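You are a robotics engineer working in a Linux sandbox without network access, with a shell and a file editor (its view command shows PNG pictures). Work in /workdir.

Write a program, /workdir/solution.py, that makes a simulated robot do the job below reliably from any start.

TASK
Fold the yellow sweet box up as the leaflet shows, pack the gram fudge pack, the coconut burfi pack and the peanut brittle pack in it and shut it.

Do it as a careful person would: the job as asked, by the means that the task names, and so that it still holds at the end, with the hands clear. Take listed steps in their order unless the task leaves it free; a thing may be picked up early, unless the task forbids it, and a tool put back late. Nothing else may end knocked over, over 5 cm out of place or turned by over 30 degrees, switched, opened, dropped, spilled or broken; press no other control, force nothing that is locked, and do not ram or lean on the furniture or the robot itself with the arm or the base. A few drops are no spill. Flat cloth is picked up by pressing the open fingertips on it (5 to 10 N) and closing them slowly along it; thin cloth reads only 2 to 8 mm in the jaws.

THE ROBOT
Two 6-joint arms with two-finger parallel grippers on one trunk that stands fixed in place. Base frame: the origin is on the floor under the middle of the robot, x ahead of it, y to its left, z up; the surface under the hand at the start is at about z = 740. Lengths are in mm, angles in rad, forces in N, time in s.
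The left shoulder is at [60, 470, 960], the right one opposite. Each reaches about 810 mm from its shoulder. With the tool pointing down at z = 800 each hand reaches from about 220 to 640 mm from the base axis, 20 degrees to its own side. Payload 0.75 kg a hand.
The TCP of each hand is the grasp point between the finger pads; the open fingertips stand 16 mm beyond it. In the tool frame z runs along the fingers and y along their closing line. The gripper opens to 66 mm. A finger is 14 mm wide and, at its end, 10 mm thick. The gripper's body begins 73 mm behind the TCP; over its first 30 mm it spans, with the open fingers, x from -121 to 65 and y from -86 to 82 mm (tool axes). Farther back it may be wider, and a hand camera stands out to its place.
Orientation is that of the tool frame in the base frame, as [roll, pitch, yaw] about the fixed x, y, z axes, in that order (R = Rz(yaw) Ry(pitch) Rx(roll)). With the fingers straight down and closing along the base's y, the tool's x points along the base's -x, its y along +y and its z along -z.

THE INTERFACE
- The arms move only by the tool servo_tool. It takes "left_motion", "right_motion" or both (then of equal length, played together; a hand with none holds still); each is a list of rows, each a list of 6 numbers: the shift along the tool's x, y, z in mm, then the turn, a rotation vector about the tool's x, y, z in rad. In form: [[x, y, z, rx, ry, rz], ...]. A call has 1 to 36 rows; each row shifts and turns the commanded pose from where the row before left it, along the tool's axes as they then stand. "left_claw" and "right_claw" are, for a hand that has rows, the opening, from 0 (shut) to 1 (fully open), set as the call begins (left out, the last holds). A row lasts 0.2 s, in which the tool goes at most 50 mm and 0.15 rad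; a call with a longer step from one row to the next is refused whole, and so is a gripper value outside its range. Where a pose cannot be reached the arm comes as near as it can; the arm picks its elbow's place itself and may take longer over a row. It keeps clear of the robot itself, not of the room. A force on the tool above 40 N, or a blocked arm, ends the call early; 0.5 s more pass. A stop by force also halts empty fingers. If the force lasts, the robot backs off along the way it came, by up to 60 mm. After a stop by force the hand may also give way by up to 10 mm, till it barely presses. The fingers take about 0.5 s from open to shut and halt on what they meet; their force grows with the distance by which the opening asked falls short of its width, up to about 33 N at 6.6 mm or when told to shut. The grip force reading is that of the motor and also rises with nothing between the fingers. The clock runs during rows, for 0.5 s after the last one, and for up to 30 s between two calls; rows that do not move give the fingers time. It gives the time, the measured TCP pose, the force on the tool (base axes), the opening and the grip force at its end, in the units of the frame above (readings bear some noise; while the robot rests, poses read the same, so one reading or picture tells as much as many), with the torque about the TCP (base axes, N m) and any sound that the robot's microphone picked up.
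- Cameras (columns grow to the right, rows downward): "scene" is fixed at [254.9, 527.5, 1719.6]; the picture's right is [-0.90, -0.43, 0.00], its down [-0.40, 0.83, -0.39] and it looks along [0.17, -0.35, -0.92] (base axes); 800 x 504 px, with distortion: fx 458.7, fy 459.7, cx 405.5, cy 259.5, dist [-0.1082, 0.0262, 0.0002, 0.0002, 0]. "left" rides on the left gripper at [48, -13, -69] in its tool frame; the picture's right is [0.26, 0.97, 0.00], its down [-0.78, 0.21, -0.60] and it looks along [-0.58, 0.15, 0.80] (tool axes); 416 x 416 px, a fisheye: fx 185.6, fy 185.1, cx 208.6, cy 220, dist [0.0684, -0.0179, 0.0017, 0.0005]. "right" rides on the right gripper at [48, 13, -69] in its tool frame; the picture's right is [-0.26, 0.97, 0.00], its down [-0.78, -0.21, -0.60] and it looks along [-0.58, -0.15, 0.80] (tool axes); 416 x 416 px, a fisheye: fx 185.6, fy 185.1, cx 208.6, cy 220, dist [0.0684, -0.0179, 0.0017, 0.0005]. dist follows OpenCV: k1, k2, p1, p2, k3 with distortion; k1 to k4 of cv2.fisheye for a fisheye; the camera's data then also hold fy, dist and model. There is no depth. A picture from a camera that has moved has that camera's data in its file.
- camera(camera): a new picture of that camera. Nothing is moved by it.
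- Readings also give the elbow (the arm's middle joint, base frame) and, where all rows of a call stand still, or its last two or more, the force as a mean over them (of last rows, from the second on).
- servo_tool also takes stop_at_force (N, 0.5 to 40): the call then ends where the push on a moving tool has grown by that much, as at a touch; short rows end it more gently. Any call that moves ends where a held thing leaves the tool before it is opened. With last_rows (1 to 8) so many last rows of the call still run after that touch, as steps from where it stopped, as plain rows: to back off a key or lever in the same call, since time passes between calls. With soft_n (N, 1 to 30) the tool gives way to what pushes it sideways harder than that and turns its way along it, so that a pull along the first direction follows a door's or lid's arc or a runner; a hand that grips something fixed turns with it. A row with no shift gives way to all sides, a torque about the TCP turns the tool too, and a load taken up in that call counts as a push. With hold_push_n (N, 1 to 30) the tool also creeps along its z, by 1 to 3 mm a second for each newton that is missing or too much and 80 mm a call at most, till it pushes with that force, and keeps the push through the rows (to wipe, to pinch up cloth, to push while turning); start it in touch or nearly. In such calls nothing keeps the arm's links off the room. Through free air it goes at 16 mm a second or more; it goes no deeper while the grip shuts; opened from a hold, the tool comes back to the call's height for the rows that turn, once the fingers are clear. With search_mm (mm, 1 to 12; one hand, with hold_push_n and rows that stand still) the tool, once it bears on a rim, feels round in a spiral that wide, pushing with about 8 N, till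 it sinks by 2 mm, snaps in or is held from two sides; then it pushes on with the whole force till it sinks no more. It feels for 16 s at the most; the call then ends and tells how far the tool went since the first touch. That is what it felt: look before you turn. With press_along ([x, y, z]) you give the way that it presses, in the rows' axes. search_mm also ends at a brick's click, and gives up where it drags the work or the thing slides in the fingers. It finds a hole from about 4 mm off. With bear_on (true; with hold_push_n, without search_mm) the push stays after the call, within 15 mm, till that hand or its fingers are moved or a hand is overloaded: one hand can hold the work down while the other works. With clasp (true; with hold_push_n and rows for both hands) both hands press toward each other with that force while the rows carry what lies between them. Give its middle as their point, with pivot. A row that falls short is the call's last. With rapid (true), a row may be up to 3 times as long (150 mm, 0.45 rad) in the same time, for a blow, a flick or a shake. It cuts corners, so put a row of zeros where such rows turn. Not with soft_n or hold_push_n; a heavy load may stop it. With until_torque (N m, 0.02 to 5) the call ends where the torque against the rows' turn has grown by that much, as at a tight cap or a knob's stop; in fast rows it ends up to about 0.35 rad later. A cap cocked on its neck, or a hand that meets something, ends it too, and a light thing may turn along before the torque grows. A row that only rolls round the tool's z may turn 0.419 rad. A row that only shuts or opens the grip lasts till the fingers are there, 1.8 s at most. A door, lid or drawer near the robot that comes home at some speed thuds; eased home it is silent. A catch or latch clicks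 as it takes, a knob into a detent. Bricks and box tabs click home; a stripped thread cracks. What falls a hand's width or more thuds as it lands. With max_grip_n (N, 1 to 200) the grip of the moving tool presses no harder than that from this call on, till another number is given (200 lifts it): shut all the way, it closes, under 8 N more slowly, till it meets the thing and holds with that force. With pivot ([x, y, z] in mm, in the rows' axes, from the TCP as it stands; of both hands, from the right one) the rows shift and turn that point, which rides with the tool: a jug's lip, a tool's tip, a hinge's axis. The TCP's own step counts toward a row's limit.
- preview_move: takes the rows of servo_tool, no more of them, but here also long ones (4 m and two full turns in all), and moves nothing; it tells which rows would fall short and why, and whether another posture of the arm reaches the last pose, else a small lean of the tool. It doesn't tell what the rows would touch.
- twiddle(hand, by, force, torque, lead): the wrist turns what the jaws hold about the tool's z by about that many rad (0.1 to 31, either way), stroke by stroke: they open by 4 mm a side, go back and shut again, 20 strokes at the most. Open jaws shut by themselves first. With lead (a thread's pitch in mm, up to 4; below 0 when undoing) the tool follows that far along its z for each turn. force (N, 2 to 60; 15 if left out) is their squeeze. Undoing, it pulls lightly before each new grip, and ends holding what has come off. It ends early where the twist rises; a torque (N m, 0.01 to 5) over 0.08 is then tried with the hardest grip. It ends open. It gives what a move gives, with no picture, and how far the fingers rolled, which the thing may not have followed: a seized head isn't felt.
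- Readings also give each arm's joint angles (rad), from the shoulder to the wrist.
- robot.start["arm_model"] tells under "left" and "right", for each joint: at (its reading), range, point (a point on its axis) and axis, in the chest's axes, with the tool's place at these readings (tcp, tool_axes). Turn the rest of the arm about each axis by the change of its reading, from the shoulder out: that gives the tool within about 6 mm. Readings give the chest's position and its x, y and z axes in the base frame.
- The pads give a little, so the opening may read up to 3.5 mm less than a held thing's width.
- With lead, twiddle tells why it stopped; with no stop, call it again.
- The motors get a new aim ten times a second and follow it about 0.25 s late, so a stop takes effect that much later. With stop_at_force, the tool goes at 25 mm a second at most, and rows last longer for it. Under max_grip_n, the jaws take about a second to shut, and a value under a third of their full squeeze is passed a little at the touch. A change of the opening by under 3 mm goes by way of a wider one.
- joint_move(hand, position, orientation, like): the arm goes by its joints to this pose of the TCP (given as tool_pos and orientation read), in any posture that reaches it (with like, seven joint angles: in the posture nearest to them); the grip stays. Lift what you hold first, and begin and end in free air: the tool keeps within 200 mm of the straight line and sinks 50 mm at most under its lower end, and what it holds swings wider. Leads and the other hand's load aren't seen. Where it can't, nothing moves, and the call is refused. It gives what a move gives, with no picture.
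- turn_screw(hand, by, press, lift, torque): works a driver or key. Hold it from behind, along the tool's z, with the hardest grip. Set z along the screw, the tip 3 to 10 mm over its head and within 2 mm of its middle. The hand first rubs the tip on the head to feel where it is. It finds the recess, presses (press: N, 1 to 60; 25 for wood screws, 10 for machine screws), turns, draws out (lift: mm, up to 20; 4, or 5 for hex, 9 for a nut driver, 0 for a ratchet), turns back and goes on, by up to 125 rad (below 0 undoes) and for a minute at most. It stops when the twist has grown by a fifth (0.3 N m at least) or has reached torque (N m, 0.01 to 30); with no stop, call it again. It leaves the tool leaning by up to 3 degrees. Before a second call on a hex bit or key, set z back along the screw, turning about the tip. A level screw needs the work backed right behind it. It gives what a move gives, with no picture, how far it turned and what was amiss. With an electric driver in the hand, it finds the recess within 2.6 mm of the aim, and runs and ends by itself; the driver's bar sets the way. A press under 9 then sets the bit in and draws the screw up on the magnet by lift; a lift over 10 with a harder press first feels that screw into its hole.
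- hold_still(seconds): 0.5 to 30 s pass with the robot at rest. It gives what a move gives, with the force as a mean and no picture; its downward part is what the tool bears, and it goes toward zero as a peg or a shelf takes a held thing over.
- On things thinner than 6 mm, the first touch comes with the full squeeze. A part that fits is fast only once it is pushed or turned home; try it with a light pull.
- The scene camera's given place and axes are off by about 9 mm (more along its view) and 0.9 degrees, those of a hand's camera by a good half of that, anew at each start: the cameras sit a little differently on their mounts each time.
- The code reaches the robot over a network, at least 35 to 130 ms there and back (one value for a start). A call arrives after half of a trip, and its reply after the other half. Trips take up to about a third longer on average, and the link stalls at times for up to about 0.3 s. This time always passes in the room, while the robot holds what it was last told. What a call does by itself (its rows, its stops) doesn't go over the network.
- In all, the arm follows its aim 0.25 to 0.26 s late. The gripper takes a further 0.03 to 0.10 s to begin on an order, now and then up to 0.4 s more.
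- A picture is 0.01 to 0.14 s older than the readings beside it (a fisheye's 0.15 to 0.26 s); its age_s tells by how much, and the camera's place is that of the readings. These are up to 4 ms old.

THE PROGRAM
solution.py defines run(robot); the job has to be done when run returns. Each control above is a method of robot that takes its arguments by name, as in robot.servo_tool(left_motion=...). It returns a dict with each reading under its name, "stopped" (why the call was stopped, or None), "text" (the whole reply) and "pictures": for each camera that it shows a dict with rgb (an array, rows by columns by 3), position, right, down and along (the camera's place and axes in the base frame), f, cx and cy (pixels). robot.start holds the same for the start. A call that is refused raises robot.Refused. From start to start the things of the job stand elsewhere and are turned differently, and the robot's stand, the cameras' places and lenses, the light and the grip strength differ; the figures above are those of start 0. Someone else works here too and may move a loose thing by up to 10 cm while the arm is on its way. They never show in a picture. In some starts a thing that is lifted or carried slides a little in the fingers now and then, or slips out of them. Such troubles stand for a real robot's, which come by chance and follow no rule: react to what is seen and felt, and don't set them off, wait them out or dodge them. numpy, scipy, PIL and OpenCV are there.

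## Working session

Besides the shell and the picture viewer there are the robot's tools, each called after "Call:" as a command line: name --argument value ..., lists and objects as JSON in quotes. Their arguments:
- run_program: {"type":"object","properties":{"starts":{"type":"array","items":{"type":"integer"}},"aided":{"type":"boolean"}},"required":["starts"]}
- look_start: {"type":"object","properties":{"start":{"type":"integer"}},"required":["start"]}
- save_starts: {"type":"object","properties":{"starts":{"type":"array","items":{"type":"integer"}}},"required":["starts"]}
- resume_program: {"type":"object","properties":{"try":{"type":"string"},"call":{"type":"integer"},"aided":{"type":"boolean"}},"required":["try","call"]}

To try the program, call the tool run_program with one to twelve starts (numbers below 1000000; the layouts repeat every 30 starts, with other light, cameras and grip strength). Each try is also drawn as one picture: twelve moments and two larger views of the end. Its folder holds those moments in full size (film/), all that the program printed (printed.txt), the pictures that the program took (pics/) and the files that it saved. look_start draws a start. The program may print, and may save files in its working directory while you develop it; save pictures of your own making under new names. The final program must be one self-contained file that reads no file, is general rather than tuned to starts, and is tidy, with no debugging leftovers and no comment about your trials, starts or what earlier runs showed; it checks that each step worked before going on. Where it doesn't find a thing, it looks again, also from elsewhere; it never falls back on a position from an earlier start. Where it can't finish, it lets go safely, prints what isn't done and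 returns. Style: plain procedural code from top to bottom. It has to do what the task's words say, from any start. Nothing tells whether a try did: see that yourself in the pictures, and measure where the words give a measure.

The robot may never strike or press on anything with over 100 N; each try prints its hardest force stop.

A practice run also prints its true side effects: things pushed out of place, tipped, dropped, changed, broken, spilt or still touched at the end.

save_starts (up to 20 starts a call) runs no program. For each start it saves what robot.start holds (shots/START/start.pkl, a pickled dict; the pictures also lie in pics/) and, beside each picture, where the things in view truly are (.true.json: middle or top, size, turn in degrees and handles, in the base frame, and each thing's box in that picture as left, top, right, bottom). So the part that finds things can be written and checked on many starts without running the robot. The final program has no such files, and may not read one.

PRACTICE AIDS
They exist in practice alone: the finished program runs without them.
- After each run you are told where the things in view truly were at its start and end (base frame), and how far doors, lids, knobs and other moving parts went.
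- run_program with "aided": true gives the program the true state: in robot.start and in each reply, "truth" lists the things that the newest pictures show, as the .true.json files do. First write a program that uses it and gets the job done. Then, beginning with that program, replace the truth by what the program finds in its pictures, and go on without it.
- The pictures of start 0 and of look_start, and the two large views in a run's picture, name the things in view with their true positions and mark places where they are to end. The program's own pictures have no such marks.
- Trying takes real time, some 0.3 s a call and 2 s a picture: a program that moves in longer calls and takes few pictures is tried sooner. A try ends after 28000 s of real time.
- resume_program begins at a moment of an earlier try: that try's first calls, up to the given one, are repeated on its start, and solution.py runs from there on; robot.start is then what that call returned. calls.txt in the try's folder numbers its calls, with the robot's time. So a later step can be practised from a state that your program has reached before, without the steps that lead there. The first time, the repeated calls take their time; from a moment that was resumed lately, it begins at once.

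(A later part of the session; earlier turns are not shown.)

Call:
run_program --starts '[60,63,65,70,77,78,81,82,84,87,101,115]' --aided false

```text
start 60: the program ran to its end; ended at 1832 s after 944 calls; force stops 1, the hardest at 40 N; side effects: none; picture: runs/073_start60/film.png
truly, at the start (base frame, mm): yellow sweet box middle [347.0, 310.0, 741.0], turned -107.0 degrees; gram fudge pack middle [419.0, -27.0, 753.0], turned -109.0 degrees; yellow sweet box inside top [351.0, 309.0, 742.0], turned -107.0 degrees; coconut burfi pack middle [489.0, -54.0, 753.0], turned -114.0 degrees; peanut brittle pack middle [559.0, -81.0, 753.0], turned -110.0 degrees; yellow sweet box left outer wall middle [385.0, 438.0, 741.0], turned to -0.0 degrees (shut 90.0, open 0.0); yellow sweet box back wall middle [440.0, 282.0, 741.0], turned to -0.0 degrees (shut 90.0, open 0.0); yellow sweet box left back ear middle [474.0, 399.0, 741.0], turned to 0.0 degrees (shut 90.0, open 0.0); yellow sweet box left wall top middle [396.0, 476.0, 741.0], turned to 0.0 degrees (shut 90.0, open 0.0); yellow sweet box front wall middle [254.0, 338.0, 741.0], turned to 0.0 degrees (shut 90.0, open 0.0); yellow sweet box left front ear middle [290.0, 455.0, 741.0], turned to -0.0 degrees (shut 90.0, open 0.0); small steel tray middle [489.0, -54.0, 744.0], turned -111.0 degrees; yellow sweet box left inner wall middle [407.0, 513.0, 741.0], turned to 0.0 degrees (shut 90.0, open 0.0); yellow sweet box right inner wall middle [286.0, 108.0, 741.0], turned to 0.0 degrees (shut 90.0, open 0.0); yellow sweet box lid middle [532.0, 255.0, 741.0], turned to -0.0 degrees (shut 90.0, open 0.0); yellow sweet box left lid wing middle [566.0, 364.0, 741.0], turned to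 0.0 degrees (shut 90.0, open 0.0)
truly, at the end (base frame, mm): yellow sweet box left wall top middle [391.0, 438.0, 813.0], turned to 95.3 degrees (shut 90.0, open 0.0); orange t-shirt middle [338.0, 862.0, 778.0]; yellow sweet box left outer wall middle [390.0, 441.0, 778.0], turned to 89.7 degrees (shut 90.0, open 0.0); yellow sweet box left lid wing middle [395.0, 431.0, 784.0], turned to 92.3 degrees (shut 90.0, open 0.0); yellow sweet box left inner wall middle [393.0, 435.0, 778.0], turned to 84.1 degrees (shut 90.0, open 0.0); small steel tray middle [489.0, -54.0, 744.0], turned -111.0 degrees; blue plastic basin middle [445.0, 857.0, 765.0], turned -90.0 degrees; yellow sweet box lid middle [428.0, 351.0, 812.0], turned to 91.0 degrees (shut 90.0, open 0.0); yellow sweet box front wall middle [369.0, 327.0, 777.0], turned to 85.1 degrees (shut 90.0, open 0.0); yellow sweet box tuck flap middle [373.0, 328.0, 776.0], turned to 88.5 degrees (shut 90.0, open 0.0); yellow sweet box back wall middle [484.0, 375.0, 778.0], turned to 91.1 degrees (shut 90.0, open 0.0); checked towel middle [543.0, 865.0, 769.0]
truly, parts that move: yellow sweet box left outer wall turns from 90 (shut) to 0 (open) degrees: -0 at the start, -0 to 90.8 on the way, 89.7 at the end; yellow sweet box back wall turns from 90 (shut) to 0 (open) degrees: -0 at the start, -0 to 94.3 on the way, 91.1 at the end; yellow sweet box left back ear turns from 90 (shut) to 0 (open) degrees: 0 at the start, -73.7 to 156.1 on the way, 89.6 at the end; yellow sweet box left wall top turns from 90 (shut) to 0 (open) degrees: 0 at the start, -0.2 to 97.3 on the way, 95.3 at the end; yellow sweet box front wall turns from 90 (shut) to 0 (open) degrees: 0 at the start, 0 to 147.1 on the way, 85.1 at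 the end; yellow sweet box left front ear turns from 90 (shut) to 0 (open) degrees: -0 at the start, -20.5 to 160.9 on the way, 89.5 at the end; yellow sweet box left inner wall turns from 90 (shut) to 0 (open) degrees: 0 at the start, 0 to 108.5 on the way, 84.1 at the end; yellow sweet box right inner wall turns from 90 (shut) to 0 (open) degrees: 0 at the start, 0 to 109.8 on the way, 85.7 at the end

start 63: the program ran to its end; ended at 1971 s after 1018 calls; force stops 0; side effects: none; picture: runs/073_start63/film.png
truly, at the start (base frame, mm): yellow sweet box middle [331.0, 346.0, 741.0], turned -124.0 degrees; gram fudge pack middle [415.0, -107.0, 753.0], turned -46.0 degrees; yellow sweet box inside top [334.0, 343.0, 742.0], turned -124.0 degrees; coconut burfi pack middle [471.0, -57.0, 753.0], turned -51.0 degrees; peanut brittle pack middle [527.0, -7.0, 753.0], turned -47.0 degrees; small steel tray middle [471.0, -57.0, 744.0], turned -48.0 degrees; yellow sweet box back wall middle [412.0, 291.0, 741.0], turned to -0.0 degrees (shut 90.0, open 0.0); yellow sweet box right outer wall middle [256.0, 236.0, 741.0], turned to 0.0 degrees (shut 90.0, open 0.0); yellow sweet box right back ear middle [342.0, 191.0, 741.0], turned to 0.0 degrees (shut 90.0, open 0.0); yellow sweet box right lid wing middle [427.0, 141.0, 741.0], turned to 0.0 degrees (shut 90.0, open 0.0); yellow sweet box front wall middle [251.0, 401.0, 741.0], turned to 0.0 degrees (shut 90.0, open 0.0); yellow sweet box right wall top middle [234.0, 203.0, 741.0], turned to 0.0 degrees (shut 90.0, open 0.0); yellow sweet box right front ear middle [183.0, 300.0, 741.0], turned to -0.0 degrees (shut 90.0, open 0.0); yellow sweet box left outer wall middle [407.0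, 456.0, 741.0], turned to -0.0 degrees (shut 90.0, open 0.0); yellow sweet box left back ear middle [479.0, 392.0, 741.0], turned to 0.0 degrees (shut 90.0, open 0.0); yellow sweet box lid middle [491.0, 236.0, 741.0], turned to -0.0 degrees (shut 90.0, open 0.0)
truly, at the end (base frame, mm): orange t-shirt middle [288.0, 812.0, 778.0]; yellow sweet box left wall top middle [384.0, 442.0, 813.0], turned to 95.3 degrees (shut 90.0, open 0.0); yellow sweet box left outer wall middle [382.0, 445.0, 778.0], turned to 89.7 degrees (shut 90.0, open 0.0); yellow sweet box left lid wing middle [387.0, 435.0, 784.0], turned to 91.6 degrees (shut 90.0, open 0.0); yellow sweet box left inner wall middle [385.0, 439.0, 778.0], turned to 84.1 degrees (shut 90.0, open 0.0); blue plastic basin middle [395.0, 807.0, 765.0], turned -90.0 degrees; small steel tray middle [471.0, -57.0, 744.0], turned -48.0 degrees; checked towel middle [493.0, 815.0, 769.0]; yellow sweet box lid middle [420.0, 355.0, 812.0], turned to 91.0 degrees (shut 90.0, open 0.0); yellow sweet box front wall middle [361.0, 330.0, 777.0], turned to 85.2 degrees (shut 90.0, open 0.0); yellow sweet box tuck flap middle [366.0, 332.0, 776.0], turned to 88.5 degrees (shut 90.0, open 0.0); yellow sweet box back wall middle [476.0, 378.0, 778.0], turned to 91.1 degrees (shut 90.0, open 0.0)
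truly, parts that move: yellow sweet box back wall turns from 90 (shut) to 0 (open) degrees: -0 at the start, -0.1 to 94.8 on the way, 91.1 at the end; yellow sweet box right outer wall turns from 90 (shut) to 0 (open) degrees: 0 at the start, -4.7 to 90.7 on the way, 89.6 at the end; yellow sweet box right back ear turns from 90 (shut) to 0 (open) degrees: 0 at the start, -73.5 to 153.6 on the way, 89.6 at the end; yellow sweet box right lid wing turns from 90 (shut) to 0 (open) degrees: 0 at the start, 0 to 154.5 on the way, 91.7 at the end; yellow sweet box front wall turns from 90 (shut) to 0 (open) degrees: 0 at the start, 0 to 143 on the way, 85.2 at the end; yellow sweet box right wall top turns from 90 (shut) to 0 (open) degrees: 0 at the start, -0.6 to 95.5 on the way, 93.5 at the end; yellow sweet box right front ear turns from 90 (shut) to 0 (open) degrees: -0 at the start, -10 to 165 on the way, 89.5 at the end; yellow sweet box left outer wall turns from 90 (shut) to 0 (open) degrees: -0 at the start, -0.2 to 95.7 on the way, 89.7 at the end

start 65: the program ran to its end; ended at 1676 s after 881 calls; force stops 0; side effects: none; picture: runs/073_start65/film.png
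truly, at the start (base frame, mm): yellow sweet box middle [298.0, 354.0, 741.0], turned -86.0 degrees; gram fudge pack middle [520.0, -9.0, 753.0], turned 126.0 degrees; yellow sweet box inside top [302.0, 354.0, 742.0], turned -86.0 degrees; coconut burfi pack middle [458.0, -50.0, 753.0], turned 121.0 degrees; peanut brittle pack middle [395.0, -92.0, 753.0], turned 125.0 degrees; small steel tray middle [458.0, -50.0, 744.0], turned 124.0 degrees; yellow sweet box right inner wall middle [312.0, 143.0, 741.0], turned to 0.0 degrees (shut 90.0, open 0.0); yellow sweet box back wall middle [395.0, 361.0, 741.0], turned to -0.0 degrees (shut 90.0, open 0.0); yellow sweet box lid middle [491.0, 367.0, 741.0], turned to -0.0 degrees (shut 90.0, open 0.0); yellow sweet box right back ear middle [402.0, 239.0, 741.0], turned to 0.0 degrees (shut 90.0, open 0.0); yellow sweet box right wall top middle [309.0, 182.0, 741.0], turned to 0.0 degrees (shut 90.0, open 0.0); yellow sweet box left back ear middle [385.0, 482.0, 741.0], turned to 0.0 degrees (shut 90.0, open 0.0); yellow sweet box right lid wing middle [499.0, 253.0, 741.0], turned to 0.0 degrees (shut 90.0, open 0.0); yellow sweet box left lid wing middle [484.0, 482.0, 741.0], turned to 0.0 degrees (shut 90.0, open 0.0); yellow sweet box tuck flap middle [583.0, 373.0, 741.0], turned to -0.0 degrees (shut 90.0, open 0.0); yellow sweet box right outer wall middle [307.0, 221.0, 741.0], turned to 0.0 degrees (shut 90.0, open 0.0)
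truly, at the end (base frame, mm): yellow sweet box middle [404.0, 337.0, 741.0], turned -65.0 degrees; gram fudge pack middle [323.0, 61.0, 749.0], turned 123.0 degrees; yellow sweet box inside top [407.0, 338.0, 742.0], turned -65.0 degrees; coconut burfi pack middle [458.0, -50.0, 753.0], turned 121.0 degrees; peanut brittle pack middle [395.0, -92.0, 753.0], turned 125.0 degrees; orange t-shirt middle [288.0, 812.0, 778.0]; yellow sweet box left lid wing middle [401.0, 430.0, 876.0], turned to 93.5 degrees (shut 90.0, open 0.0); yellow sweet box left wall top middle [364.0, 422.0, 813.0], turned to 95.1 degrees (shut 90.0, open 0.0); yellow sweet box left outer wall middle [362.0, 425.0, 778.0], turned to 89.7 degrees (shut 90.0, open 0.0); small steel tray middle [458.0, -50.0, 744.0], turned 124.0 degrees; yellow sweet box left inner wall middle [365.0, 419.0, 778.0], turned to 84.3 degrees (shut 90.0, open 0.0); blue plastic basin middle [395.0, 807.0, 765.0], turned -90.0 degrees; yellow sweet box tuck flap middle [469.0, 367.0, 966.0], turned to -0.0 degrees (shut 90.0, open 0.0); yellow sweet box lid middle [462.0, 364.0, 873.0], turned to -5.6 degrees (shut 90.0, open 0.0); checked towel middle [493.0, 815.0, 769.0]; yellow sweet box front wall middle [346.0, 310.0, 777.0], turned to 85.9 degrees (shut 90.0, open 0.0)
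truly, parts that move: yellow sweet box right inner wall turns from 90 (shut) to 0 (open) degrees: 0 at the start, 0 to 109.6 on the way, 88.2 at the end; yellow sweet box back wall turns from 90 (shut) to 0 (open) degrees: -0 at the start, -0.1 to 91.1 on the way, 91 at the end; yellow sweet box lid turns from 90 (shut) to 0 (open) degrees: -0 at the start, -38.1 to 10.1 on the way, -5.6 at the end; yellow sweet box right back ear turns from 90 (shut) to 0 (open) degrees: 0 at the start, -72.2 to 157.1 on the way, 89.6 at the end; yellow sweet box right wall top turns from 90 (shut) to 0 (open) degrees: 0 at the start, -0.8 to 97.4 on the way, 91.2 at the end; yellow sweet box left back ear turns from 90 (shut) to 0 (open) degrees: 0 at the start, -72.2 to 153.5 on the way, 89.6 at the end; yellow sweet box right lid wing turns from 90 (shut) to 0 (open) degrees: 0 at the start, -1.4 to 153.9 on the way, 91.3 at the end; yellow sweet box left lid wing turns from 90 (shut) to 0 (open) degrees: 0 at the start, -42.5 to 158.2 on the way, 93.5 at the end
Not done: packing it, shutting it, because the gram fudge pack could not be put in the box.

start 70: the program ran to its end; ended at 1991 s after 1029 calls; force stops 0; side effects: none; picture: runs/073_start70/film.png
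truly, at the start (base frame, mm): yellow sweet box middle [264.0, 292.0, 741.0], turned -77.0 degrees; gram fudge pack middle [501.0, 97.0, 753.0], turned 174.0 degrees; yellow sweet box inside top [268.0, 293.0, 742.0], turned -77.0 degrees; coconut burfi pack middle [490.0, 23.0, 753.0], turned 169.0 degrees; peanut brittle pack middle [479.0, -51.0, 753.0], turned 173.0 degrees; yellow sweet box left lid wing middle [428.0, 447.0, 741.0], turned to 0.0 degrees (shut 90.0, open 0.0); yellow sweet box left back ear middle [330.0, 432.0, 741.0], turned to 0.0 degrees (shut 90.0, open 0.0); yellow sweet box lid middle [453.0, 335.0, 741.0], turned to -0.0 degrees (shut 90.0, open 0.0); yellow sweet box back wall middle [359.0, 314.0, 741.0], turned to -0.0 degrees (shut 90.0, open 0.0); yellow sweet box left outer wall middle [234.0, 422.0, 741.0], turned to 0.0 degrees (shut 90.0, open 0.0); yellow sweet box tuck flap middle [543.0, 356.0, 741.0], turned to -0.0 degrees (shut 90.0, open 0.0); yellow sweet box left wall top middle [225.0, 460.0, 741.0], turned to 0.0 degrees (shut 90.0, open 0.0); yellow sweet box left inner wall middle [217.0, 498.0, 741.0], turned to 0.0 degrees (shut 90.0, open 0.0); yellow sweet box right lid wing middle [479.0, 223.0, 741.0], turned to 0.0 degrees (shut 90.0, open 0.0); yellow sweet box right back ear middle [385.0, 195.0, 741.0], turned to 0.0 degrees (shut 90.0, open 0.0); yellow sweet box left front ear middle [143.0, 389.0, 741.0], turned to -0.0 degrees (shut 90.0, open 0.0)
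truly, at the end (base frame, mm): yellow sweet box left wall top middle [390.0, 452.0, 813.0], turned to 95.3 degrees (shut 90.0, open 0.0); orange t-shirt middle [289.0, 862.0, 778.0]; yellow sweet box left outer wall middle [389.0, 454.0, 778.0], turned to 89.7 degrees (shut 90.0, open 0.0); yellow sweet box left lid wing middle [393.0, 445.0, 784.0], turned to 91.3 degrees (shut 90.0, open 0.0); yellow sweet box left inner wall middle [391.0, 449.0, 778.0], turned to 84.1 degrees (shut 90.0, open 0.0); blue plastic basin middle [395.0, 857.0, 765.0], turned -90.0 degrees; small steel tray middle [489.0, 17.0, 744.0], turned 172.0 degrees; yellow sweet box lid middle [429.0, 366.0, 812.0], turned to 91.1 degrees (shut 90.0, open 0.0); yellow sweet box front wall middle [370.0, 339.0, 777.0], turned to 85.2 degrees (shut 90.0, open 0.0); yellow sweet box tuck flap middle [375.0, 341.0, 776.0], turned to 88.5 degrees (shut 90.0, open 0.0); checked towel middle [493.0, 865.0, 769.0]; yellow sweet box back wall middle [484.0, 391.0, 778.0], turned to 91.0 degrees (shut 90.0, open 0.0)
truly, parts that move: yellow sweet box left lid wing turns from 90 (shut) to 0 (open) degrees: 0 at the start, -42.1 to 154.7 on the way, 91.3 at the end; yellow sweet box left back ear turns from 90 (shut) to 0 (open) degrees: 0 at the start, -66.1 to 153.5 on the way, 89.6 at the end; yellow sweet box lid turns from 90 (shut) to 0 (open) degrees: -0 at the start, -39.6 to 91.1 on the way, 91.1 at the end; yellow sweet box back wall turns from 90 (shut) to 0 (open) degrees: -0 at the start, -0.1 to 92.6 on the way, 91 at the end; yellow sweet box left outer wall turns from 90 (shut) to 0 (open) degrees: 0 at the start, -0.5 to 97.5 on the way, 89.7 at the end; yellow sweet box tuck flap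 turns from 90 (shut) to 0 (open) degrees: -0 at the start, -0 to 119.8 on the way, 88.5 at the end; yellow sweet box left wall top turns from 90 (shut) to 0 (open) degrees: 0 at the start, -0.2 to 95.7 on the way, 95.3 at the end; yellow sweet box left inner wall turns from 90 (shut) to 0 (open) degrees: 0 at the start, 0 to 108.2 on the way, 84.1 at the end

start 77: the program ran to its end; ended at 1727 s after 883 calls; force stops 0; side effects: none; picture: runs/073_start77/film.png
truly, at the start (base frame, mm): yellow sweet box middle [259.0, 339.0, 741.0], turned -78.0 degrees; gram fudge pack middle [484.0, -121.0, 753.0], turned 28.0 degrees; yellow sweet box inside top [263.0, 340.0, 742.0], turned -78.0 degrees; coconut burfi pack middle [451.0, -54.0, 753.0], turned 23.0 degrees; peanut brittle pack middle [419.0, 14.0, 753.0], turned 27.0 degrees; yellow sweet box right inner wall middle [304.0, 133.0, 741.0], turned to 0.0 degrees (shut 90.0, open 0.0); yellow sweet box lid middle [449.0, 380.0, 741.0], turned to -0.0 degrees (shut 90.0, open 0.0); yellow sweet box tuck flap middle [539.0, 400.0, 741.0], turned to -0.0 degrees (shut 90.0, open 0.0); yellow sweet box left lid wing middle [425.0, 493.0, 741.0], turned to 0.0 degrees (shut 90.0, open 0.0); yellow sweet box right wall top middle [296.0, 171.0, 741.0], turned to 0.0 degrees (shut 90.0, open 0.0); yellow sweet box back wall middle [355.0, 360.0, 741.0], turned to -0.0 degrees (shut 90.0, open 0.0); small steel tray middle [451.0, -54.0, 744.0], turned 26.0 degrees; yellow sweet box right lid wing middle [474.0, 269.0, 741.0], turned to 0.0 degrees (shut 90.0, open 0.0); yellow sweet box left back ear middle [327.0, 479.0, 741.0], turned to 0.0 degrees (shut 90.0, open 0.0); yellow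 sweet box right outer wall middle [288.0, 209.0, 741.0], turned to 0.0 degrees (shut 90.0, open 0.0); yellow sweet box right front ear middle [191.0, 200.0, 741.0], turned to -0.0 degrees (shut 90.0, open 0.0)
truly, at the end (base frame, mm): orange t-shirt middle [289.0, 812.0, 778.0]; yellow sweet box left wall top middle [381.0, 445.0, 813.0], turned to 95.4 degrees (shut 90.0, open 0.0); yellow sweet box left outer wall middle [380.0, 448.0, 778.0], turned to 89.7 degrees (shut 90.0, open 0.0); small steel tray middle [448.0, -49.0, 744.0], turned 25.0 degrees; yellow sweet box left lid wing middle [385.0, 437.0, 784.0], turned to 93.0 degrees (shut 90.0, open 0.0); yellow sweet box left inner wall middle [382.0, 442.0, 777.0], turned to 84.0 degrees (shut 90.0, open 0.0); blue plastic basin middle [395.0, 807.0, 765.0], turned -90.0 degrees; yellow sweet box lid middle [421.0, 360.0, 812.0], turned to 91.0 degrees (shut 90.0, open 0.0); checked towel middle [493.0, 815.0, 769.0]; yellow sweet box front wall middle [363.0, 332.0, 777.0], turned to 85.1 degrees (shut 90.0, open 0.0); yellow sweet box tuck flap middle [368.0, 334.0, 776.0], turned to 88.5 degrees (shut 90.0, open 0.0); yellow sweet box back wall middle [476.0, 385.0, 778.0], turned to 91.1 degrees (shut 90.0, open 0.0)
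truly, parts that move: yellow sweet box right inner wall turns from 90 (shut) to 0 (open) degrees: 0 at the start, 0 to 109.3 on the way, 88.6 at the end; yellow sweet box lid turns from 90 (shut) to 0 (open) degrees: -0 at the start, -39.4 to 91.1 on the way, 91 at the end; yellow sweet box tuck flap turns from 90 (shut) to 0 (open) degrees: -0 at the start, -0.4 to 118.2 on the way, 88.5 at the end; yellow sweet box left lid wing turns from 90 (shut) to 0 (open) degrees: 0 at the start, -42.5 to 157.3 on the way, 93 at the end; yellow sweet box right wall top turns from 90 (shut) to 0 (open) degrees: 0 at the start, -0.7 to 96.8 on the way, 90.9 at the end; yellow sweet box back wall turns from 90 (shut) to 0 (open) degrees: -0 at the start, -0 to 91.1 on the way, 91.1 at the end; yellow sweet box right lid wing turns from 90 (shut) to 0 (open) degrees: 0 at the start, 0 to 155.3 on the way, 92.5 at the end; yellow sweet box left back ear turns from 90 (shut) to 0 (open) degrees: 0 at the start, -66.8 to 156.4 on the way, 89.6 at the end

start 78: the program ran to its end; ended at 1983 s after 983 calls; force stops 0; side effects: none; picture: runs/073_start78/film.png
truly, at the start (base frame, mm): yellow sweet box middle [458.0, 289.0, 741.0], turned -57.0 degrees; gram fudge pack middle [507.0, -71.0, 753.0], turned -113.0 degrees; yellow sweet box inside top [461.0, 291.0, 742.0], turned -57.0 degrees; coconut burfi pack middle [575.0, -103.0, 753.0], turned -118.0 degrees; peanut brittle pack middle [643.0, -135.0, 753.0], turned -114.0 degrees; yellow sweet box front wall middle [377.0, 235.0, 741.0], turned to 0.0 degrees (shut 90.0, open 0.0); yellow sweet box left front ear middle [311.0, 337.0, 741.0], turned to -0.0 degrees (shut 90.0, open 0.0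); yellow sweet box left outer wall middle [384.0, 400.0, 741.0], turned to -0.0 degrees (shut 90.0, open 0.0); yellow sweet box right front ear middle [445.0, 134.0, 741.0], turned to -0.0 degrees (shut 90.0, open 0.0); yellow sweet box left wall top middle [363.0, 433.0, 741.0], turned to 0.0 degrees (shut 90.0, open 0.0); yellow sweet box left inner wall middle [342.0, 465.0, 741.0], turned to 0.0 degrees (shut 90.0, open 0.0); yellow sweet box right outer wall middle [532.0, 177.0, 741.0], turned to 0.0 degrees (shut 90.0, open 0.0); yellow sweet box back wall middle [539.0, 343.0, 741.0], turned to -0.0 degrees (shut 90.0, open 0.0); yellow sweet box left back ear middle [471.0, 443.0, 741.0], turned to 0.0 degrees (shut 90.0, open 0.0); yellow sweet box right wall top middle [553.0, 145.0, 741.0], turned to 0.0 degrees (shut 90.0, open 0.0); yellow sweet box right back ear middle [605.0, 240.0, 741.0], turned to 0.0 degrees (shut 90.0, open 0.0)
truly, at the end (base frame, mm): yellow sweet box left wall top middle [391.0, 442.0, 814.0], turned to 94.9 degrees (shut 90.0, open 0.0); orange t-shirt middle [439.0, 762.0, 778.0]; yellow sweet box left outer wall middle [390.0, 445.0, 778.0], turned to 89.7 degrees (shut 90.0, open 0.0); yellow sweet box left inner wall middle [392.0, 439.0, 778.0], turned to 84.5 degrees (shut 90.0, open 0.0); yellow sweet box left lid wing middle [395.0, 434.0, 784.0], turned to 94.6 degrees (shut 90.0, open 0.0); small steel tray middle [575.0, -103.0, 744.0], turned -115.0 degrees; yellow sweet box lid middle [431.0, 357.0, 812.0], turned to 91.0 degrees (shut 90.0, open 0.0); yellow sweet box front wall middle [373.0, 329.0, 777.0], turned to 85.0 degrees (shut 90.0, open 0.0); yellow sweet box tuck flap middle [378.0, 331.0, 776.0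], turned to 88.5 degrees (shut 90.0, open 0.0); blue plastic basin middle [545.0, 757.0, 765.0], turned -90.0 degrees; yellow sweet box back wall middle [486.0, 383.0, 778.0], turned to 91.1 degrees (shut 90.0, open 0.0)
truly, parts that move: yellow sweet box front wall turns from 90 (shut) to 0 (open) degrees: 0 at the start, -0.1 to 148.3 on the way, 85 at the end; yellow sweet box left front ear turns from 90 (shut) to 0 (open) degrees: -0 at the start, -23.8 to 158.1 on the way, 89.5 at the end; yellow sweet box left outer wall turns from 90 (shut) to 0 (open) degrees: -0 at the start, -0 to 90.6 on the way, 89.7 at the end; yellow sweet box right front ear turns from 90 (shut) to 0 (open) degrees: -0 at the start, -23.8 to 165.6 on the way, 89.5 at the end; yellow sweet box left wall top turns from 90 (shut) to 0 (open) degrees: 0 at the start, -0.3 to 99.9 on the way, 94.9 at the end; yellow sweet box left inner wall turns from 90 (shut) to 0 (open) degrees: 0 at the start, 0 to 108.7 on the way, 84.5 at the end; yellow sweet box right outer wall turns from 90 (shut) to 0 (open) degrees: 0 at the start, -1.6 to 90.5 on the way, 89.6 at the end; yellow sweet box back wall turns from 90 (shut) to 0 (open) degrees: -0 at the start, -0 to 93.7 on the way, 91.1 at the end

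start 81: the program ran to its end; ended at 1988 s after 1000 calls; force stops 1, the hardest at 40 N; side effects: none; picture: runs/073_start81/film.png
truly, at the start (base frame, mm): yellow sweet box middle [284.0, 322.0, 741.0], turned -106.0 degrees; gram fudge pack middle [403.0, -14.0, 753.0], turned -102.0 degrees; yellow sweet box inside top [288.0, 321.0, 742.0], turned -106.0 degrees; coconut burfi pack middle [476.0, -33.0, 753.0], turned -107.0 degrees; peanut brittle pack middle [549.0, -52.0, 753.0], turned -103.0 degrees; yellow sweet box back wall middle [378.0, 295.0, 741.0], turned to -0.0 degrees (shut 90.0, open 0.0); yellow sweet box left back ear middle [411.0, 412.0, 741.0], turned to 0.0 degrees (shut 90.0, open 0.0); yellow sweet box lid middle [470.0, 267.0, 741.0], turned to -0.0 degrees (shut 90.0, open 0.0); yellow sweet box left outer wall middle [322.0, 450.0, 741.0], turned to -0.0 degrees (shut 90.0, open 0.0); yellow sweet box right back ear middle [342.0, 178.0, 741.0], turned to 0.0 degrees (shut 90.0, open 0.0); yellow sweet box right outer wall middle [247.0, 194.0, 741.0], turned to 0.0 degrees (shut 90.0, open 0.0); yellow sweet box front wall middle [191.0, 350.0, 741.0], turned to 0.0 degrees (shut 90.0, open 0.0); yellow sweet box left lid wing middle [503.0, 377.0, 741.0], turned to 0.0 degrees (shut 90.0, open 0.0); yellow sweet box left wall top middle [333.0, 488.0, 741.0], turned to 0.0 degrees (shut 90.0, open 0.0); yellow sweet box right lid wing middle [438.0, 157.0, 741.0], turned to 0.0 degrees (shut 90.0, open 0.0); yellow sweet box left front ear middle [227.0, 466.0, 741.0], turned to -0.0 degrees (shut 90.0, open 0.0)
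truly, at the end (base frame, mm): orange t-shirt middle [289.0, 812.0, 778.0]; yellow sweet box left wall top middle [389.0, 441.0, 813.0], turned to 95.4 degrees (shut 90.0, open 0.0); yellow sweet box left outer wall middle [388.0, 443.0, 778.0], turned to 89.7 degrees (shut 90.0, open 0.0); yellow sweet box left inner wall middle [390.0, 437.0, 777.0], turned to 84.0 degrees (shut 90.0, open 0.0); yellow sweet box left lid wing middle [393.0, 433.0, 784.0], turned to 93.4 degrees (shut 90.0, open 0.0); blue plastic basin middle [395.0, 807.0, 765.0], turned -90.0 degrees; small steel tray middle [477.0, -34.0, 744.0], turned -104.0 degrees; checked towel middle [493.0, 815.0, 769.0]; yellow sweet box lid middle [428.0, 355.0, 812.0], turned to 91.0 degrees (shut 90.0, open 0.0); yellow sweet box front wall middle [370.0, 328.0, 777.0], turned to 85.2 degrees (shut 90.0, open 0.0); yellow sweet box tuck flap middle [374.0, 330.0, 776.0], turned to 88.5 degrees (shut 90.0, open 0.0); yellow sweet box back wall middle [483.0, 380.0, 778.0], turned to 91.1 degrees (shut 90.0, open 0.0)
truly, parts that move: yellow sweet box back wall turns from 90 (shut) to 0 (open) degrees: -0 at the start, -0.1 to 91.1 on the way, 91.1 at the end; yellow sweet box left back ear turns from 90 (shut) to 0 (open) degrees: 0 at the start, -67 to 149 on the way, 89.6 at the end; yellow sweet box lid turns from 90 (shut) to 0 (open) degrees: -0 at the start, -36.2 to 91 on the way, 91 at the end; yellow sweet box left outer wall turns from 90 (shut) to 0 (open) degrees: -0 at the start, -0.3 to 92.6 on the way, 89.7 at the end; yellow sweet box right back ear turns from 90 (shut) to 0 (open) degrees: 0 at the start, -67 to 149.9 on the way, 89.6 at the end; yellow sweet box right outer wall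 turns from 90 (shut) to 0 (open) degrees: 0 at the start, -1.6 to 90.7 on the way, 89.6 at the end; yellow sweet box front wall turns from 90 (shut) to 0 (open) degrees: 0 at the start, 0 to 143.9 on the way, 85.2 at the end; yellow sweet box left lid wing turns from 90 (shut) to 0 (open) degrees: 0 at the start, -42 to 158.2 on the way, 93.4 at the end

start 82: the program ran to its end; ended at 1905 s after 956 calls; force stops 0; side effects: none; picture: runs/073_start82/film.png
truly, at the start (base frame, mm): yellow sweet box middle [371.0, 321.0, 741.0], turned -97.0 degrees; gram fudge pack middle [410.0, -130.0, 753.0], turned -52.0 degrees; yellow sweet box inside top [375.0, 321.0, 742.0], turned -97.0 degrees; coconut burfi pack middle [470.0, -85.0, 753.0], turned -57.0 degrees; peanut brittle pack middle [530.0, -40.0, 753.0], turned -53.0 degrees; yellow sweet box left outer wall middle [387.0, 454.0, 741.0], turned to -0.0 degrees (shut 90.0, open 0.0); yellow sweet box left back ear middle [481.0, 431.0, 741.0], turned to 0.0 degrees (shut 90.0, open 0.0); yellow sweet box back wall middle [468.0, 309.0, 741.0], turned to -0.0 degrees (shut 90.0, open 0.0); yellow sweet box left wall top middle [392.0, 492.0, 741.0], turned to 0.0 degrees (shut 90.0, open 0.0); yellow sweet box left inner wall middle [396.0, 531.0, 741.0], turned to 0.0 degrees (shut 90.0, open 0.0); yellow sweet box left front ear middle [290.0, 453.0, 741.0], turned to -0.0 degrees (shut 90.0, open 0.0); yellow sweet box left lid wing middle [578.0, 412.0, 741.0], turned to 0.0 degrees (shut 90.0, open 0.0); yellow sweet box front wall middle [275.0, 333.0, 741.0], turned to 0.0 degrees (shut 90.0, open 0.0); yellow sweet box lid middle [563.0, 298.0, 741.0], turned to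 -0.0 degrees (shut 90.0, open 0.0); small steel tray middle [470.0, -85.0, 744.0], turned -54.0 degrees; yellow sweet box right back ear middle [452.0, 189.0, 741.0], turned to 0.0 degrees (shut 90.0, open 0.0)
truly, at the end (base frame, mm): orange t-shirt middle [389.0, 762.0, 778.0]; yellow sweet box left wall top middle [384.0, 438.0, 813.0], turned to 95.2 degrees (shut 90.0, open 0.0); small steel tray middle [470.0, -85.0, 744.0], turned -54.0 degrees; yellow sweet box left outer wall middle [383.0, 441.0, 778.0], turned to 89.7 degrees (shut 90.0, open 0.0); yellow sweet box left inner wall middle [385.0, 435.0, 778.0], turned to 84.2 degrees (shut 90.0, open 0.0); yellow sweet box left lid wing middle [388.0, 431.0, 784.0], turned to 92.8 degrees (shut 90.0, open 0.0); blue plastic basin middle [495.0, 757.0, 765.0], turned -90.0 degrees; yellow sweet box lid middle [427.0, 354.0, 812.0], turned to 91.0 degrees (shut 90.0, open 0.0); yellow sweet box tuck flap middle [375.0, 327.0, 776.0], turned to 88.5 degrees (shut 90.0, open 0.0); yellow sweet box front wall middle [370.0, 325.0, 777.0], turned to 85.2 degrees (shut 90.0, open 0.0); yellow sweet box back wall middle [481.0, 382.0, 778.0], turned to 91.1 degrees (shut 90.0, open 0.0); checked towel middle [593.0, 765.0, 769.0]
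truly, parts that move: yellow sweet box left outer wall turns from 90 (shut) to 0 (open) degrees: -0 at the start, -1 to 90.7 on the way, 89.7 at the end; yellow sweet box left back ear turns from 90 (shut) to 0 (open) degrees: 0 at the start, -59.6 to 154 on the way, 89.6 at the end; yellow sweet box back wall turns from 90 (shut) to 0 (open) degrees: -0 at the start, -0 to 91.1 on the way, 91.1 at the end; yellow sweet box left wall top turns from 90 (shut) to 0 (open) degrees: 0 at the start, -0.3 to 97.5 on the way, 95.2 at the end; yellow sweet box left inner wall turns from 90 (shut) to 0 (open) degrees: 0 at the start, 0 to 109.7 on the way, 84.2 at the end; yellow sweet box left front ear turns from 90 (shut) to 0 (open) degrees: -0 at the start, -18.5 to 150.8 on the way, 89.5 at the end; yellow sweet box left lid wing turns from 90 (shut) to 0 (open) degrees: 0 at the start, -42.8 to 157.1 on the way, 92.8 at the end; yellow sweet box front wall turns from 90 (shut) to 0 (open) degrees: 0 at the start, -0.1 to 146.4 on the way, 85.2 at the end

start 84: the program ran to its end; ended at 2064 s after 1061 calls; force stops 0; side effects: none; picture: runs/073_start84/film.png
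truly, at the start (base frame, mm): yellow sweet box middle [342.0, 386.0, 741.0], turned -81.0 degrees; gram fudge pack middle [450.0, 11.0, 753.0], turned 173.0 degrees; yellow sweet box inside top [346.0, 386.0, 742.0], turned -81.0 degrees; coconut burfi pack middle [437.0, -63.0, 753.0], turned 168.0 degrees; peanut brittle pack middle [425.0, -137.0, 753.0], turned 172.0 degrees; yellow sweet box left outer wall middle [321.0, 518.0, 741.0], turned to -0.0 degrees (shut 90.0, open 0.0); yellow sweet box left back ear middle [418.0, 521.0, 741.0], turned to 0.0 degrees (shut 90.0, open 0.0); yellow sweet box back wall middle [438.0, 401.0, 741.0], turned to -0.0 degrees (shut 90.0, open 0.0); yellow sweet box left wall top middle [315.0, 556.0, 741.0], turned to 0.0 degrees (shut 90.0, open 0.0); yellow sweet box left front ear middle [228.0, 491.0, 741.0], turned to -0.0 degrees (shut 90.0, open 0.0); yellow sweet box front wall middle [246.0, 371.0, 741.0], turned to 0.0 degrees (shut 90.0, open 0.0); yellow sweet box left inner wall middle [310.0, 594.0, 741.0], turned to 0.0 degrees (shut 90.0, open 0.0); yellow sweet box left lid wing middle [516.0, 529.0, 741.0], turned to 0.0 degrees (shut 90.0, open 0.0); yellow sweet box lid middle [533.0, 415.0, 741.0], turned to -0.0 degrees (shut 90.0, open 0.0); yellow sweet box right back ear middle [455.0, 280.0, 741.0], turned to 0.0 degrees (shut 90.0, open 0.0); yellow sweet box right outer wall middle [362.0, 254.0, 741.0], turned to 0.0 degrees (shut 90.0, open 0.0)
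truly, at the end (base frame, mm): orange t-shirt middle [289.0, 812.0, 778.0]; yellow sweet box left wall top middle [388.0, 445.0, 813.0], turned to 95.3 degrees (shut 90.0, open 0.0); small steel tray middle [437.0, -63.0, 744.0], turned 171.0 degrees; yellow sweet box left outer wall middle [386.0, 447.0, 778.0], turned to 89.7 degrees (shut 90.0, open 0.0); yellow sweet box left lid wing middle [391.0, 438.0, 784.0], turned to 91.4 degrees (shut 90.0, open 0.0); yellow sweet box left inner wall middle [389.0, 442.0, 778.0], turned to 84.1 degrees (shut 90.0, open 0.0); blue plastic basin middle [395.0, 807.0, 765.0], turned -90.0 degrees; checked towel middle [493.0, 815.0, 769.0]; yellow sweet box lid middle [428.0, 359.0, 812.0], turned to 91.0 degrees (shut 90.0, open 0.0); yellow sweet box front wall middle [369.0, 332.0, 777.0], turned to 85.1 degrees (shut 90.0, open 0.0); yellow sweet box tuck flap middle [374.0, 334.0, 776.0], turned to 88.5 degrees (shut 90.0, open 0.0); yellow sweet box back wall middle [482.0, 385.0, 778.0], turned to 91.1 degrees (shut 90.0, open 0.0)
truly, parts that move: yellow sweet box left outer wall turns from 90 (shut) to 0 (open) degrees: -0 at the start, -0.3 to 90.4 on the way, 89.7 at the end; yellow sweet box left back ear turns from 90 (shut) to 0 (open) degrees: 0 at the start, -72.8 to 153.4 on the way, 89.6 at the end; yellow sweet box back wall turns from 90 (shut) to 0 (open) degrees: -0 at the start, -0.1 to 91.1 on the way, 91.1 at the end; yellow sweet box left wall top turns from 90 (shut) to 0 (open) degrees: 0 at the start, -0.2 to 100.4 on the way, 95.3 at the end; yellow sweet box left front ear turns from 90 (shut) to 0 (open) degrees: -0 at the start, -22.3 to 152 on the way, 89.5 at the end; yellow sweet box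 front wall turns from 90 (shut) to 0 (open) degrees: 0 at the start, 0 to 147.8 on the way, 85.1 at the end; yellow sweet box left inner wall turns from 90 (shut) to 0 (open) degrees: 0 at the start, -0.1 to 109.2 on the way, 84.1 at the end; yellow sweet box left lid wing turns from 90 (shut) to 0 (open) degrees: 0 at the start, -42.4 to 155.2 on the way, 91.4 at the end

start 87: the program ran to its end; ended at 1863 s after 949 calls; force stops 0; side effects: none; picture: runs/073_start87/film.png
truly, at the start (base frame, mm): yellow sweet box middle [433.0, 380.0, 741.0], turned -68.0 degrees; gram fudge pack middle [571.0, -96.0, 753.0], turned 74.0 degrees; yellow sweet box inside top [436.0, 381.0, 742.0], turned -68.0 degrees; coconut burfi pack middle [499.0, -73.0, 753.0], turned 69.0 degrees; peanut brittle pack middle [428.0, -49.0, 753.0], turned 73.0 degrees; yellow sweet box right outer wall middle [483.0, 256.0, 741.0], turned to 0.0 degrees (shut 90.0, open 0.0); yellow sweet box back wall middle [523.0, 417.0, 741.0], turned to -0.0 degrees (shut 90.0, open 0.0); yellow sweet box right back ear middle [568.0, 304.0, 741.0], turned to 0.0 degrees (shut 90.0, open 0.0); small steel tray middle [499.0, -73.0, 744.0], turned 72.0 degrees; yellow sweet box front wall middle [343.0, 343.0, 741.0], turned to 0.0 degrees (shut 90.0, open 0.0); yellow sweet box right wall top middle [498.0, 220.0, 741.0], turned to 0.0 degrees (shut 90.0, open 0.0); yellow sweet box right front ear middle [390.0, 231.0, 741.0], turned to -0.0 degrees (shut 90.0, open 0.0); yellow sweet box right inner wall middle [513.0, 185.0, 741.0], turned to 0.0 degrees (shut 90.0, open 0.0); yellow sweet box left outer wall middle [382.0, 503.0, 741.0], turned to -0.0 degrees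 (shut 90.0, open 0.0); yellow sweet box lid middle [612.0, 454.0, 741.0], turned to -0.0 degrees (shut 90.0, open 0.0); yellow sweet box left back ear middle [475.0, 529.0, 741.0], turned to 0.0 degrees (shut 90.0, open 0.0)
truly, at the end (base frame, mm): yellow sweet box left wall top middle [385.0, 442.0, 813.0], turned to 95.1 degrees (shut 90.0, open 0.0); orange t-shirt middle [389.0, 812.0, 778.0]; yellow sweet box left outer wall middle [383.0, 445.0, 778.0], turned to 89.7 degrees (shut 90.0, open 0.0); yellow sweet box left lid wing middle [388.0, 435.0, 784.0], turned to 90.8 degrees (shut 90.0, open 0.0); small steel tray middle [499.0, -73.0, 744.0], turned 72.0 degrees; blue plastic basin middle [495.0, 807.0, 765.0], turned -90.0 degrees; yellow sweet box lid middle [422.0, 355.0, 812.0], turned to 91.0 degrees (shut 90.0, open 0.0); yellow sweet box front wall middle [363.0, 330.0, 777.0], turned to 85.1 degrees (shut 90.0, open 0.0); yellow sweet box tuck flap middle [368.0, 332.0, 776.0], turned to 88.5 degrees (shut 90.0, open 0.0); yellow sweet box back wall middle [478.0, 380.0, 778.0], turned to 91.1 degrees (shut 90.0, open 0.0); checked towel middle [593.0, 815.0, 769.0]
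truly, parts that move: yellow sweet box right outer wall turns from 90 (shut) to 0 (open) degrees: 0 at the start, -3.5 to 90.4 on the way, 89.6 at the end; yellow sweet box back wall turns from 90 (shut) to 0 (open) degrees: -0 at the start, -0.3 to 91.1 on the way, 91.1 at the end; yellow sweet box right back ear turns from 90 (shut) to 0 (open) degrees: 0 at the start, -66.1 to 145.7 on the way, 89.5 at the end; yellow sweet box front wall turns from 90 (shut) to 0 (open) degrees: 0 at the start, 0 to 145.4 on the way, 85.1 at the end; yellow sweet box right wall top turns from 90 (shut) to 0 (open) degrees: 0 at the start, -0.6 to 95.9 on the way, 93.7 at the end; yellow sweet box right front ear turns from 90 (shut) to 0 (open) degrees: -0 at the start, -15 to 164.1 on the way, 89.6 at the end; yellow sweet box right inner wall turns from 90 (shut) to 0 (open) degrees: 0 at the start, 0 to 109.1 on the way, 85.7 at the end; yellow sweet box left outer wall turns from 90 (shut) to 0 (open) degrees: -0 at the start, -1 to 90.5 on the way, 89.7 at the end

start 101: the program ran to its end; ended at 1821 s after 955 calls; force stops 1, the hardest at 40 N; side effects: none; picture: runs/073_start101/film.png
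truly, at the start (base frame, mm): yellow sweet box middle [307.0, 236.0, 741.0], turned -101.0 degrees; gram fudge pack middle [560.0, -67.0, 753.0], turned 75.0 degrees; yellow sweet box inside top [311.0, 236.0, 742.0], turned -101.0 degrees; coconut burfi pack middle [489.0, -45.0, 753.0], turned 70.0 degrees; peanut brittle pack middle [417.0, -23.0, 753.0], turned 74.0 degrees; yellow sweet box right inner wall middle [265.0, 29.0, 741.0], turned to 0.0 degrees (shut 90.0, open 0.0); small steel tray middle [489.0, -45.0, 744.0], turned 73.0 degrees; yellow sweet box right wall top middle [273.0, 67.0, 741.0], turned to 0.0 degrees (shut 90.0, open 0.0); yellow sweet box right back ear middle [377.0, 98.0, 741.0], turned to 0.0 degrees (shut 90.0, open 0.0); yellow sweet box right outer wall middle [280.0, 105.0, 741.0], turned to 0.0 degrees (shut 90.0, open 0.0); yellow sweet box right lid wing middle [475.0, 86.0, 741.0], turned to 0.0 degrees (shut 90.0, open 0.0); yellow sweet box left back ear middle [425.0, 337.0, 741.0], turned to 0.0 degrees (shut 90.0, open 0.0); yellow sweet box back wall middle [403.0, 217.0, 741.0], turned to -0.0 degrees (shut 90.0, open 0.0); yellow sweet box left outer wall middle [333.0, 367.0, 741.0], turned to -0.0 degrees (shut 90.0, open 0.0); yellow sweet box right front ear middle [189.0, 136.0, 741.0], turned to -0.0 degrees (shut 90.0, open 0.0); yellow sweet box left wall top middle [341.0, 406.0, 741.0], turned to 0.0 degrees (shut 90.0, open 0.0)
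truly, at the end (base frame, mm): orange t-shirt middle [338.0, 812.0, 778.0]; yellow sweet box left wall top middle [391.0, 445.0, 813.0], turned to 95.4 degrees (shut 90.0, open 0.0); yellow sweet box left outer wall middle [389.0, 448.0, 778.0], turned to 89.7 degrees (shut 90.0, open 0.0); yellow sweet box left lid wing middle [394.0, 439.0, 784.0], turned to 90.1 degrees (shut 90.0, open 0.0); yellow sweet box left inner wall middle [392.0, 442.0, 777.0], turned to 84.0 degrees (shut 90.0, open 0.0); small steel tray middle [489.0, -45.0, 744.0], turned 73.0 degrees; blue plastic basin middle [445.0, 807.0, 765.0], turned -90.0 degrees; yellow sweet box lid middle [433.0, 361.0, 812.0], turned to 91.0 degrees (shut 90.0, open 0.0); yellow sweet box front wall middle [376.0, 332.0, 777.0], turned to 85.2 degrees (shut 90.0, open 0.0); yellow sweet box tuck flap middle [381.0, 334.0, 776.0], turned to 88.5 degrees (shut 90.0, open 0.0); yellow sweet box back wall middle [487.0, 388.0, 778.0], turned to 91.1 degrees (shut 90.0, open 0.0); checked towel middle [543.0, 815.0, 769.0]
truly, parts that move: yellow sweet box right inner wall turns from 90 (shut) to 0 (open) degrees: 0 at the start, 0 to 108.9 on the way, 85.8 at the end; yellow sweet box right wall top turns from 90 (shut) to 0 (open) degrees: 0 at the start, -0.7 to 100.7 on the way, 93.6 at the end; yellow sweet box right back ear turns from 90 (shut) to 0 (open) degrees: 0 at the start, -61.7 to 144.7 on the way, 89.6 at the end; yellow sweet box right outer wall turns from 90 (shut) to 0 (open) degrees: 0 at the start, -1.2 to 90.4 on the way, 89.6 at the end; yellow sweet box right lid wing turns from 90 (shut) to 0 (open) degrees: 0 at the start, 0 to 154.6 on the way, 92 at the end; yellow sweet box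 left back ear turns from 90 (shut) to 0 (open) degrees: 0 at the start, -61.7 to 150.3 on the way, 89.6 at the end; yellow sweet box back wall turns from 90 (shut) to 0 (open) degrees: -0 at the start, -0 to 91.1 on the way, 91.1 at the end; yellow sweet box left outer wall turns from 90 (shut) to 0 (open) degrees: -0 at the start, -0.1 to 90.4 on the way, 89.7 at the end

start 115: the program ran to its end; ended at 1772 s after 898 calls; force stops 0; side effects: none; picture: runs/073_start115/film.png
truly, at the start (base frame, mm): yellow sweet box middle [369.0, 338.0, 741.0], turned -116.0 degrees; gram fudge pack middle [553.0, -5.0, 753.0], turned 93.0 degrees; yellow sweet box inside top [373.0, 336.0, 742.0], turned -116.0 degrees; coconut burfi pack middle [478.0, -7.0, 753.0], turned 88.0 degrees; peanut brittle pack middle [403.0, -8.0, 753.0], turned 92.0 degrees; yellow sweet box left outer wall middle [427.0, 458.0, 741.0], turned to 0.0 degrees (shut 90.0, open 0.0); yellow sweet box left front ear middle [336.0, 489.0, 741.0], turned to -0.0 degrees (shut 90.0, open 0.0); yellow sweet box front wall middle [282.0, 380.0, 741.0], turned to 0.0 degrees (shut 90.0, open 0.0); yellow sweet box left wall top middle [444.0, 493.0, 741.0], turned to 0.0 degrees (shut 90.0, open 0.0); small steel tray middle [478.0, -7.0, 744.0], turned 91.0 degrees; yellow sweet box left inner wall middle [461.0, 528.0, 741.0], turned to 0.0 degrees (shut 90.0, open 0.0); yellow sweet box left back ear middle [509.0, 405.0, 741.0], turned to 0.0 degrees (shut 90.0, open 0.0); yellow sweet box back wall middle [457.0, 295.0, 741.0], turned to -0.0 degrees (shut 90.0, open 0.0); yellow sweet box right inner wall middle [277.0, 148.0, 741.0], turned to 0.0 degrees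 (shut 90.0, open 0.0); yellow sweet box right front ear middle [230.0, 270.0, 741.0], turned to -0.0 degrees (shut 90.0, open 0.0); yellow sweet box right wall top middle [294.0, 182.0, 741.0], turned to 0.0 degrees (shut 90.0, open 0.0)
truly, at the end (base frame, mm): coconut burfi pack middle [462.0, 313.0, 751.0], turned 26.0 degrees; orange t-shirt middle [339.0, 812.0, 778.0]; yellow sweet box left wall top middle [403.0, 445.0, 813.0], turned to 95.2 degrees (shut 90.0, open 0.0); yellow sweet box left lid wing middle [400.0, 436.0, 803.0], turned to 90.1 degrees (shut 90.0, open 0.0); yellow sweet box left outer wall middle [401.0, 448.0, 778.0], turned to 89.7 degrees (shut 90.0, open 0.0); blue plastic basin middle [445.0, 807.0, 765.0], turned -90.0 degrees; small steel tray middle [478.0, -7.0, 744.0], turned 91.0 degrees; yellow sweet box lid middle [443.0, 359.0, 829.0], turned to 73.8 degrees (shut 90.0, open 0.0); yellow sweet box tuck flap middle [387.0, 335.0, 812.0], turned to 99.9 degrees (shut 90.0, open 0.0); yellow sweet box front wall middle [382.0, 333.0, 777.0], turned to 85.6 degrees (shut 90.0, open 0.0); checked towel middle [543.0, 815.0, 769.0]; yellow sweet box back wall middle [496.0, 383.0, 778.0], turned to 91.0 degrees (shut 90.0, open 0.0)
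truly, parts that move: yellow sweet box left outer wall turns from 90 (shut) to 0 (open) degrees: 0 at the start, -0.6 to 90.7 on the way, 89.7 at the end; yellow sweet box left front ear turns from 90 (shut) to 0 (open) degrees: -0 at the start, -19.4 to 148 on the way, 89.5 at the end; yellow sweet box front wall turns from 90 (shut) to 0 (open) degrees: 0 at the start, 0 to 146.7 on the way, 85.6 at the end; yellow sweet box left wall top turns from 90 (shut) to 0 (open) degrees: 0 at the start, -0.3 to 99.4 on the way, 95.2 at the end; yellow sweet box left inner wall turns from 90 (shut) to 0 (open) degrees: 0 at the start, 0 to 108.9 on the way, 84.2 at the end; yellow sweet box left back ear turns from 90 (shut) to 0 (open) degrees: 0 at the start, -66 to 151.8 on the way, 89.6 at the end; yellow sweet box back wall turns from 90 (shut) to 0 (open) degrees: -0 at the start, -0 to 91.1 on the way, 91 at the end; yellow sweet box right inner wall turns from 90 (shut) to 0 (open) degrees: 0 at the start, 0 to 109.5 on the way, 87.2 at the end
```

```bash
cd /workdir; ls runs/073_start65; head -3 runs/073_start65/calls.txt | cut -c1-300; ls runs/073_start65/pics/*.png | tail -42 | xargs -n1 basename | tr '\n' ' '; echo; tail -42 runs/073_start115/calls.txt | cut -c1-110; ls runs/073_start115/pics/*.png | tail -12 | xargs -n1 basename | tr '\n' ' '
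```

```text
calls.txt
film
film.png
pics
printed.txt
solution.py
1 3.8 s servo_tool
2 5.0 s hold_still
3 5.1 s camera
792_left.png 795_left.png 797_scene.png 800_right.png 803_right.png 808_left.png 811_left.png 816_left.png 819_left.png 821_scene.png 824_right.png 827_right.png 832_left.png 835_left.png 840_left.png 843_left.png 845_scene.png 848_right.png 851_right.png 856_left.png 859_left.png 864_left.png 867_left.png 869_scene.png 872_right.png 875_right.png 880_left.png 883_left.png 888_left.png 891_left.png 893_scene.png 896_right.png 899_right.png 904_left.png 907_left.png 912_left.png 915_left.png 917_scene.png 920_right.png 923_right.png 928_left.png 931_left.png 
857 1680.5 s camera
858 1684.4 s servo_tool
859 1685.4 s hold_still
860 1685.5 s camera
861 1689.5 s servo_tool
862 1694.6 s servo_tool
863 1701.6 s servo_tool
864 1702.7 s servo_tool
865 1703.4 s servo_tool
866 1704.2 s servo_tool
867 1708.0 s servo_tool
868 1709.0 s servo_tool
869 1710.1 s servo_tool
870 1711.3 s servo_tool
871 1712.7 s servo_tool
872 1714.3 s servo_tool
873 1715.9 s servo_tool
874 1717.3 s servo_tool
875 1718.8 s servo_tool
876 1719.8 s servo_tool
877 1721.5 s servo_tool
878 1722.9 s servo_tool
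879 1724.1 s servo_tool
880 1734.7 s hold_still
881 1735.8 s servo_tool
882 1737.4 s servo_tool
883 1744.0 s servo_tool
884 1745.0 s servo_tool
885 1746.0 s hold_still
886 1746.1 s camera
887 1749.8 s servo_tool
888 1750.8 s hold_still
889 1750.9 s camera
890 1754.6 s servo_tool
891 1760.0 s servo_tool
892 1761.2 s servo_tool
893 1762.6 s servo_tool
894 1767.6 s servo_tool
895 1768.5 s servo_tool
896 1769.7 s servo_tool
897 1771.2 s servo_tool
898 1772.3 s servo_tool
849_left.png 855_left.png 858_left.png 869_left.png 886_left.png 889_left.png 900_left.png 903_left.png 920_left.png 923_left.png 950_left.png 953_left.png 
```

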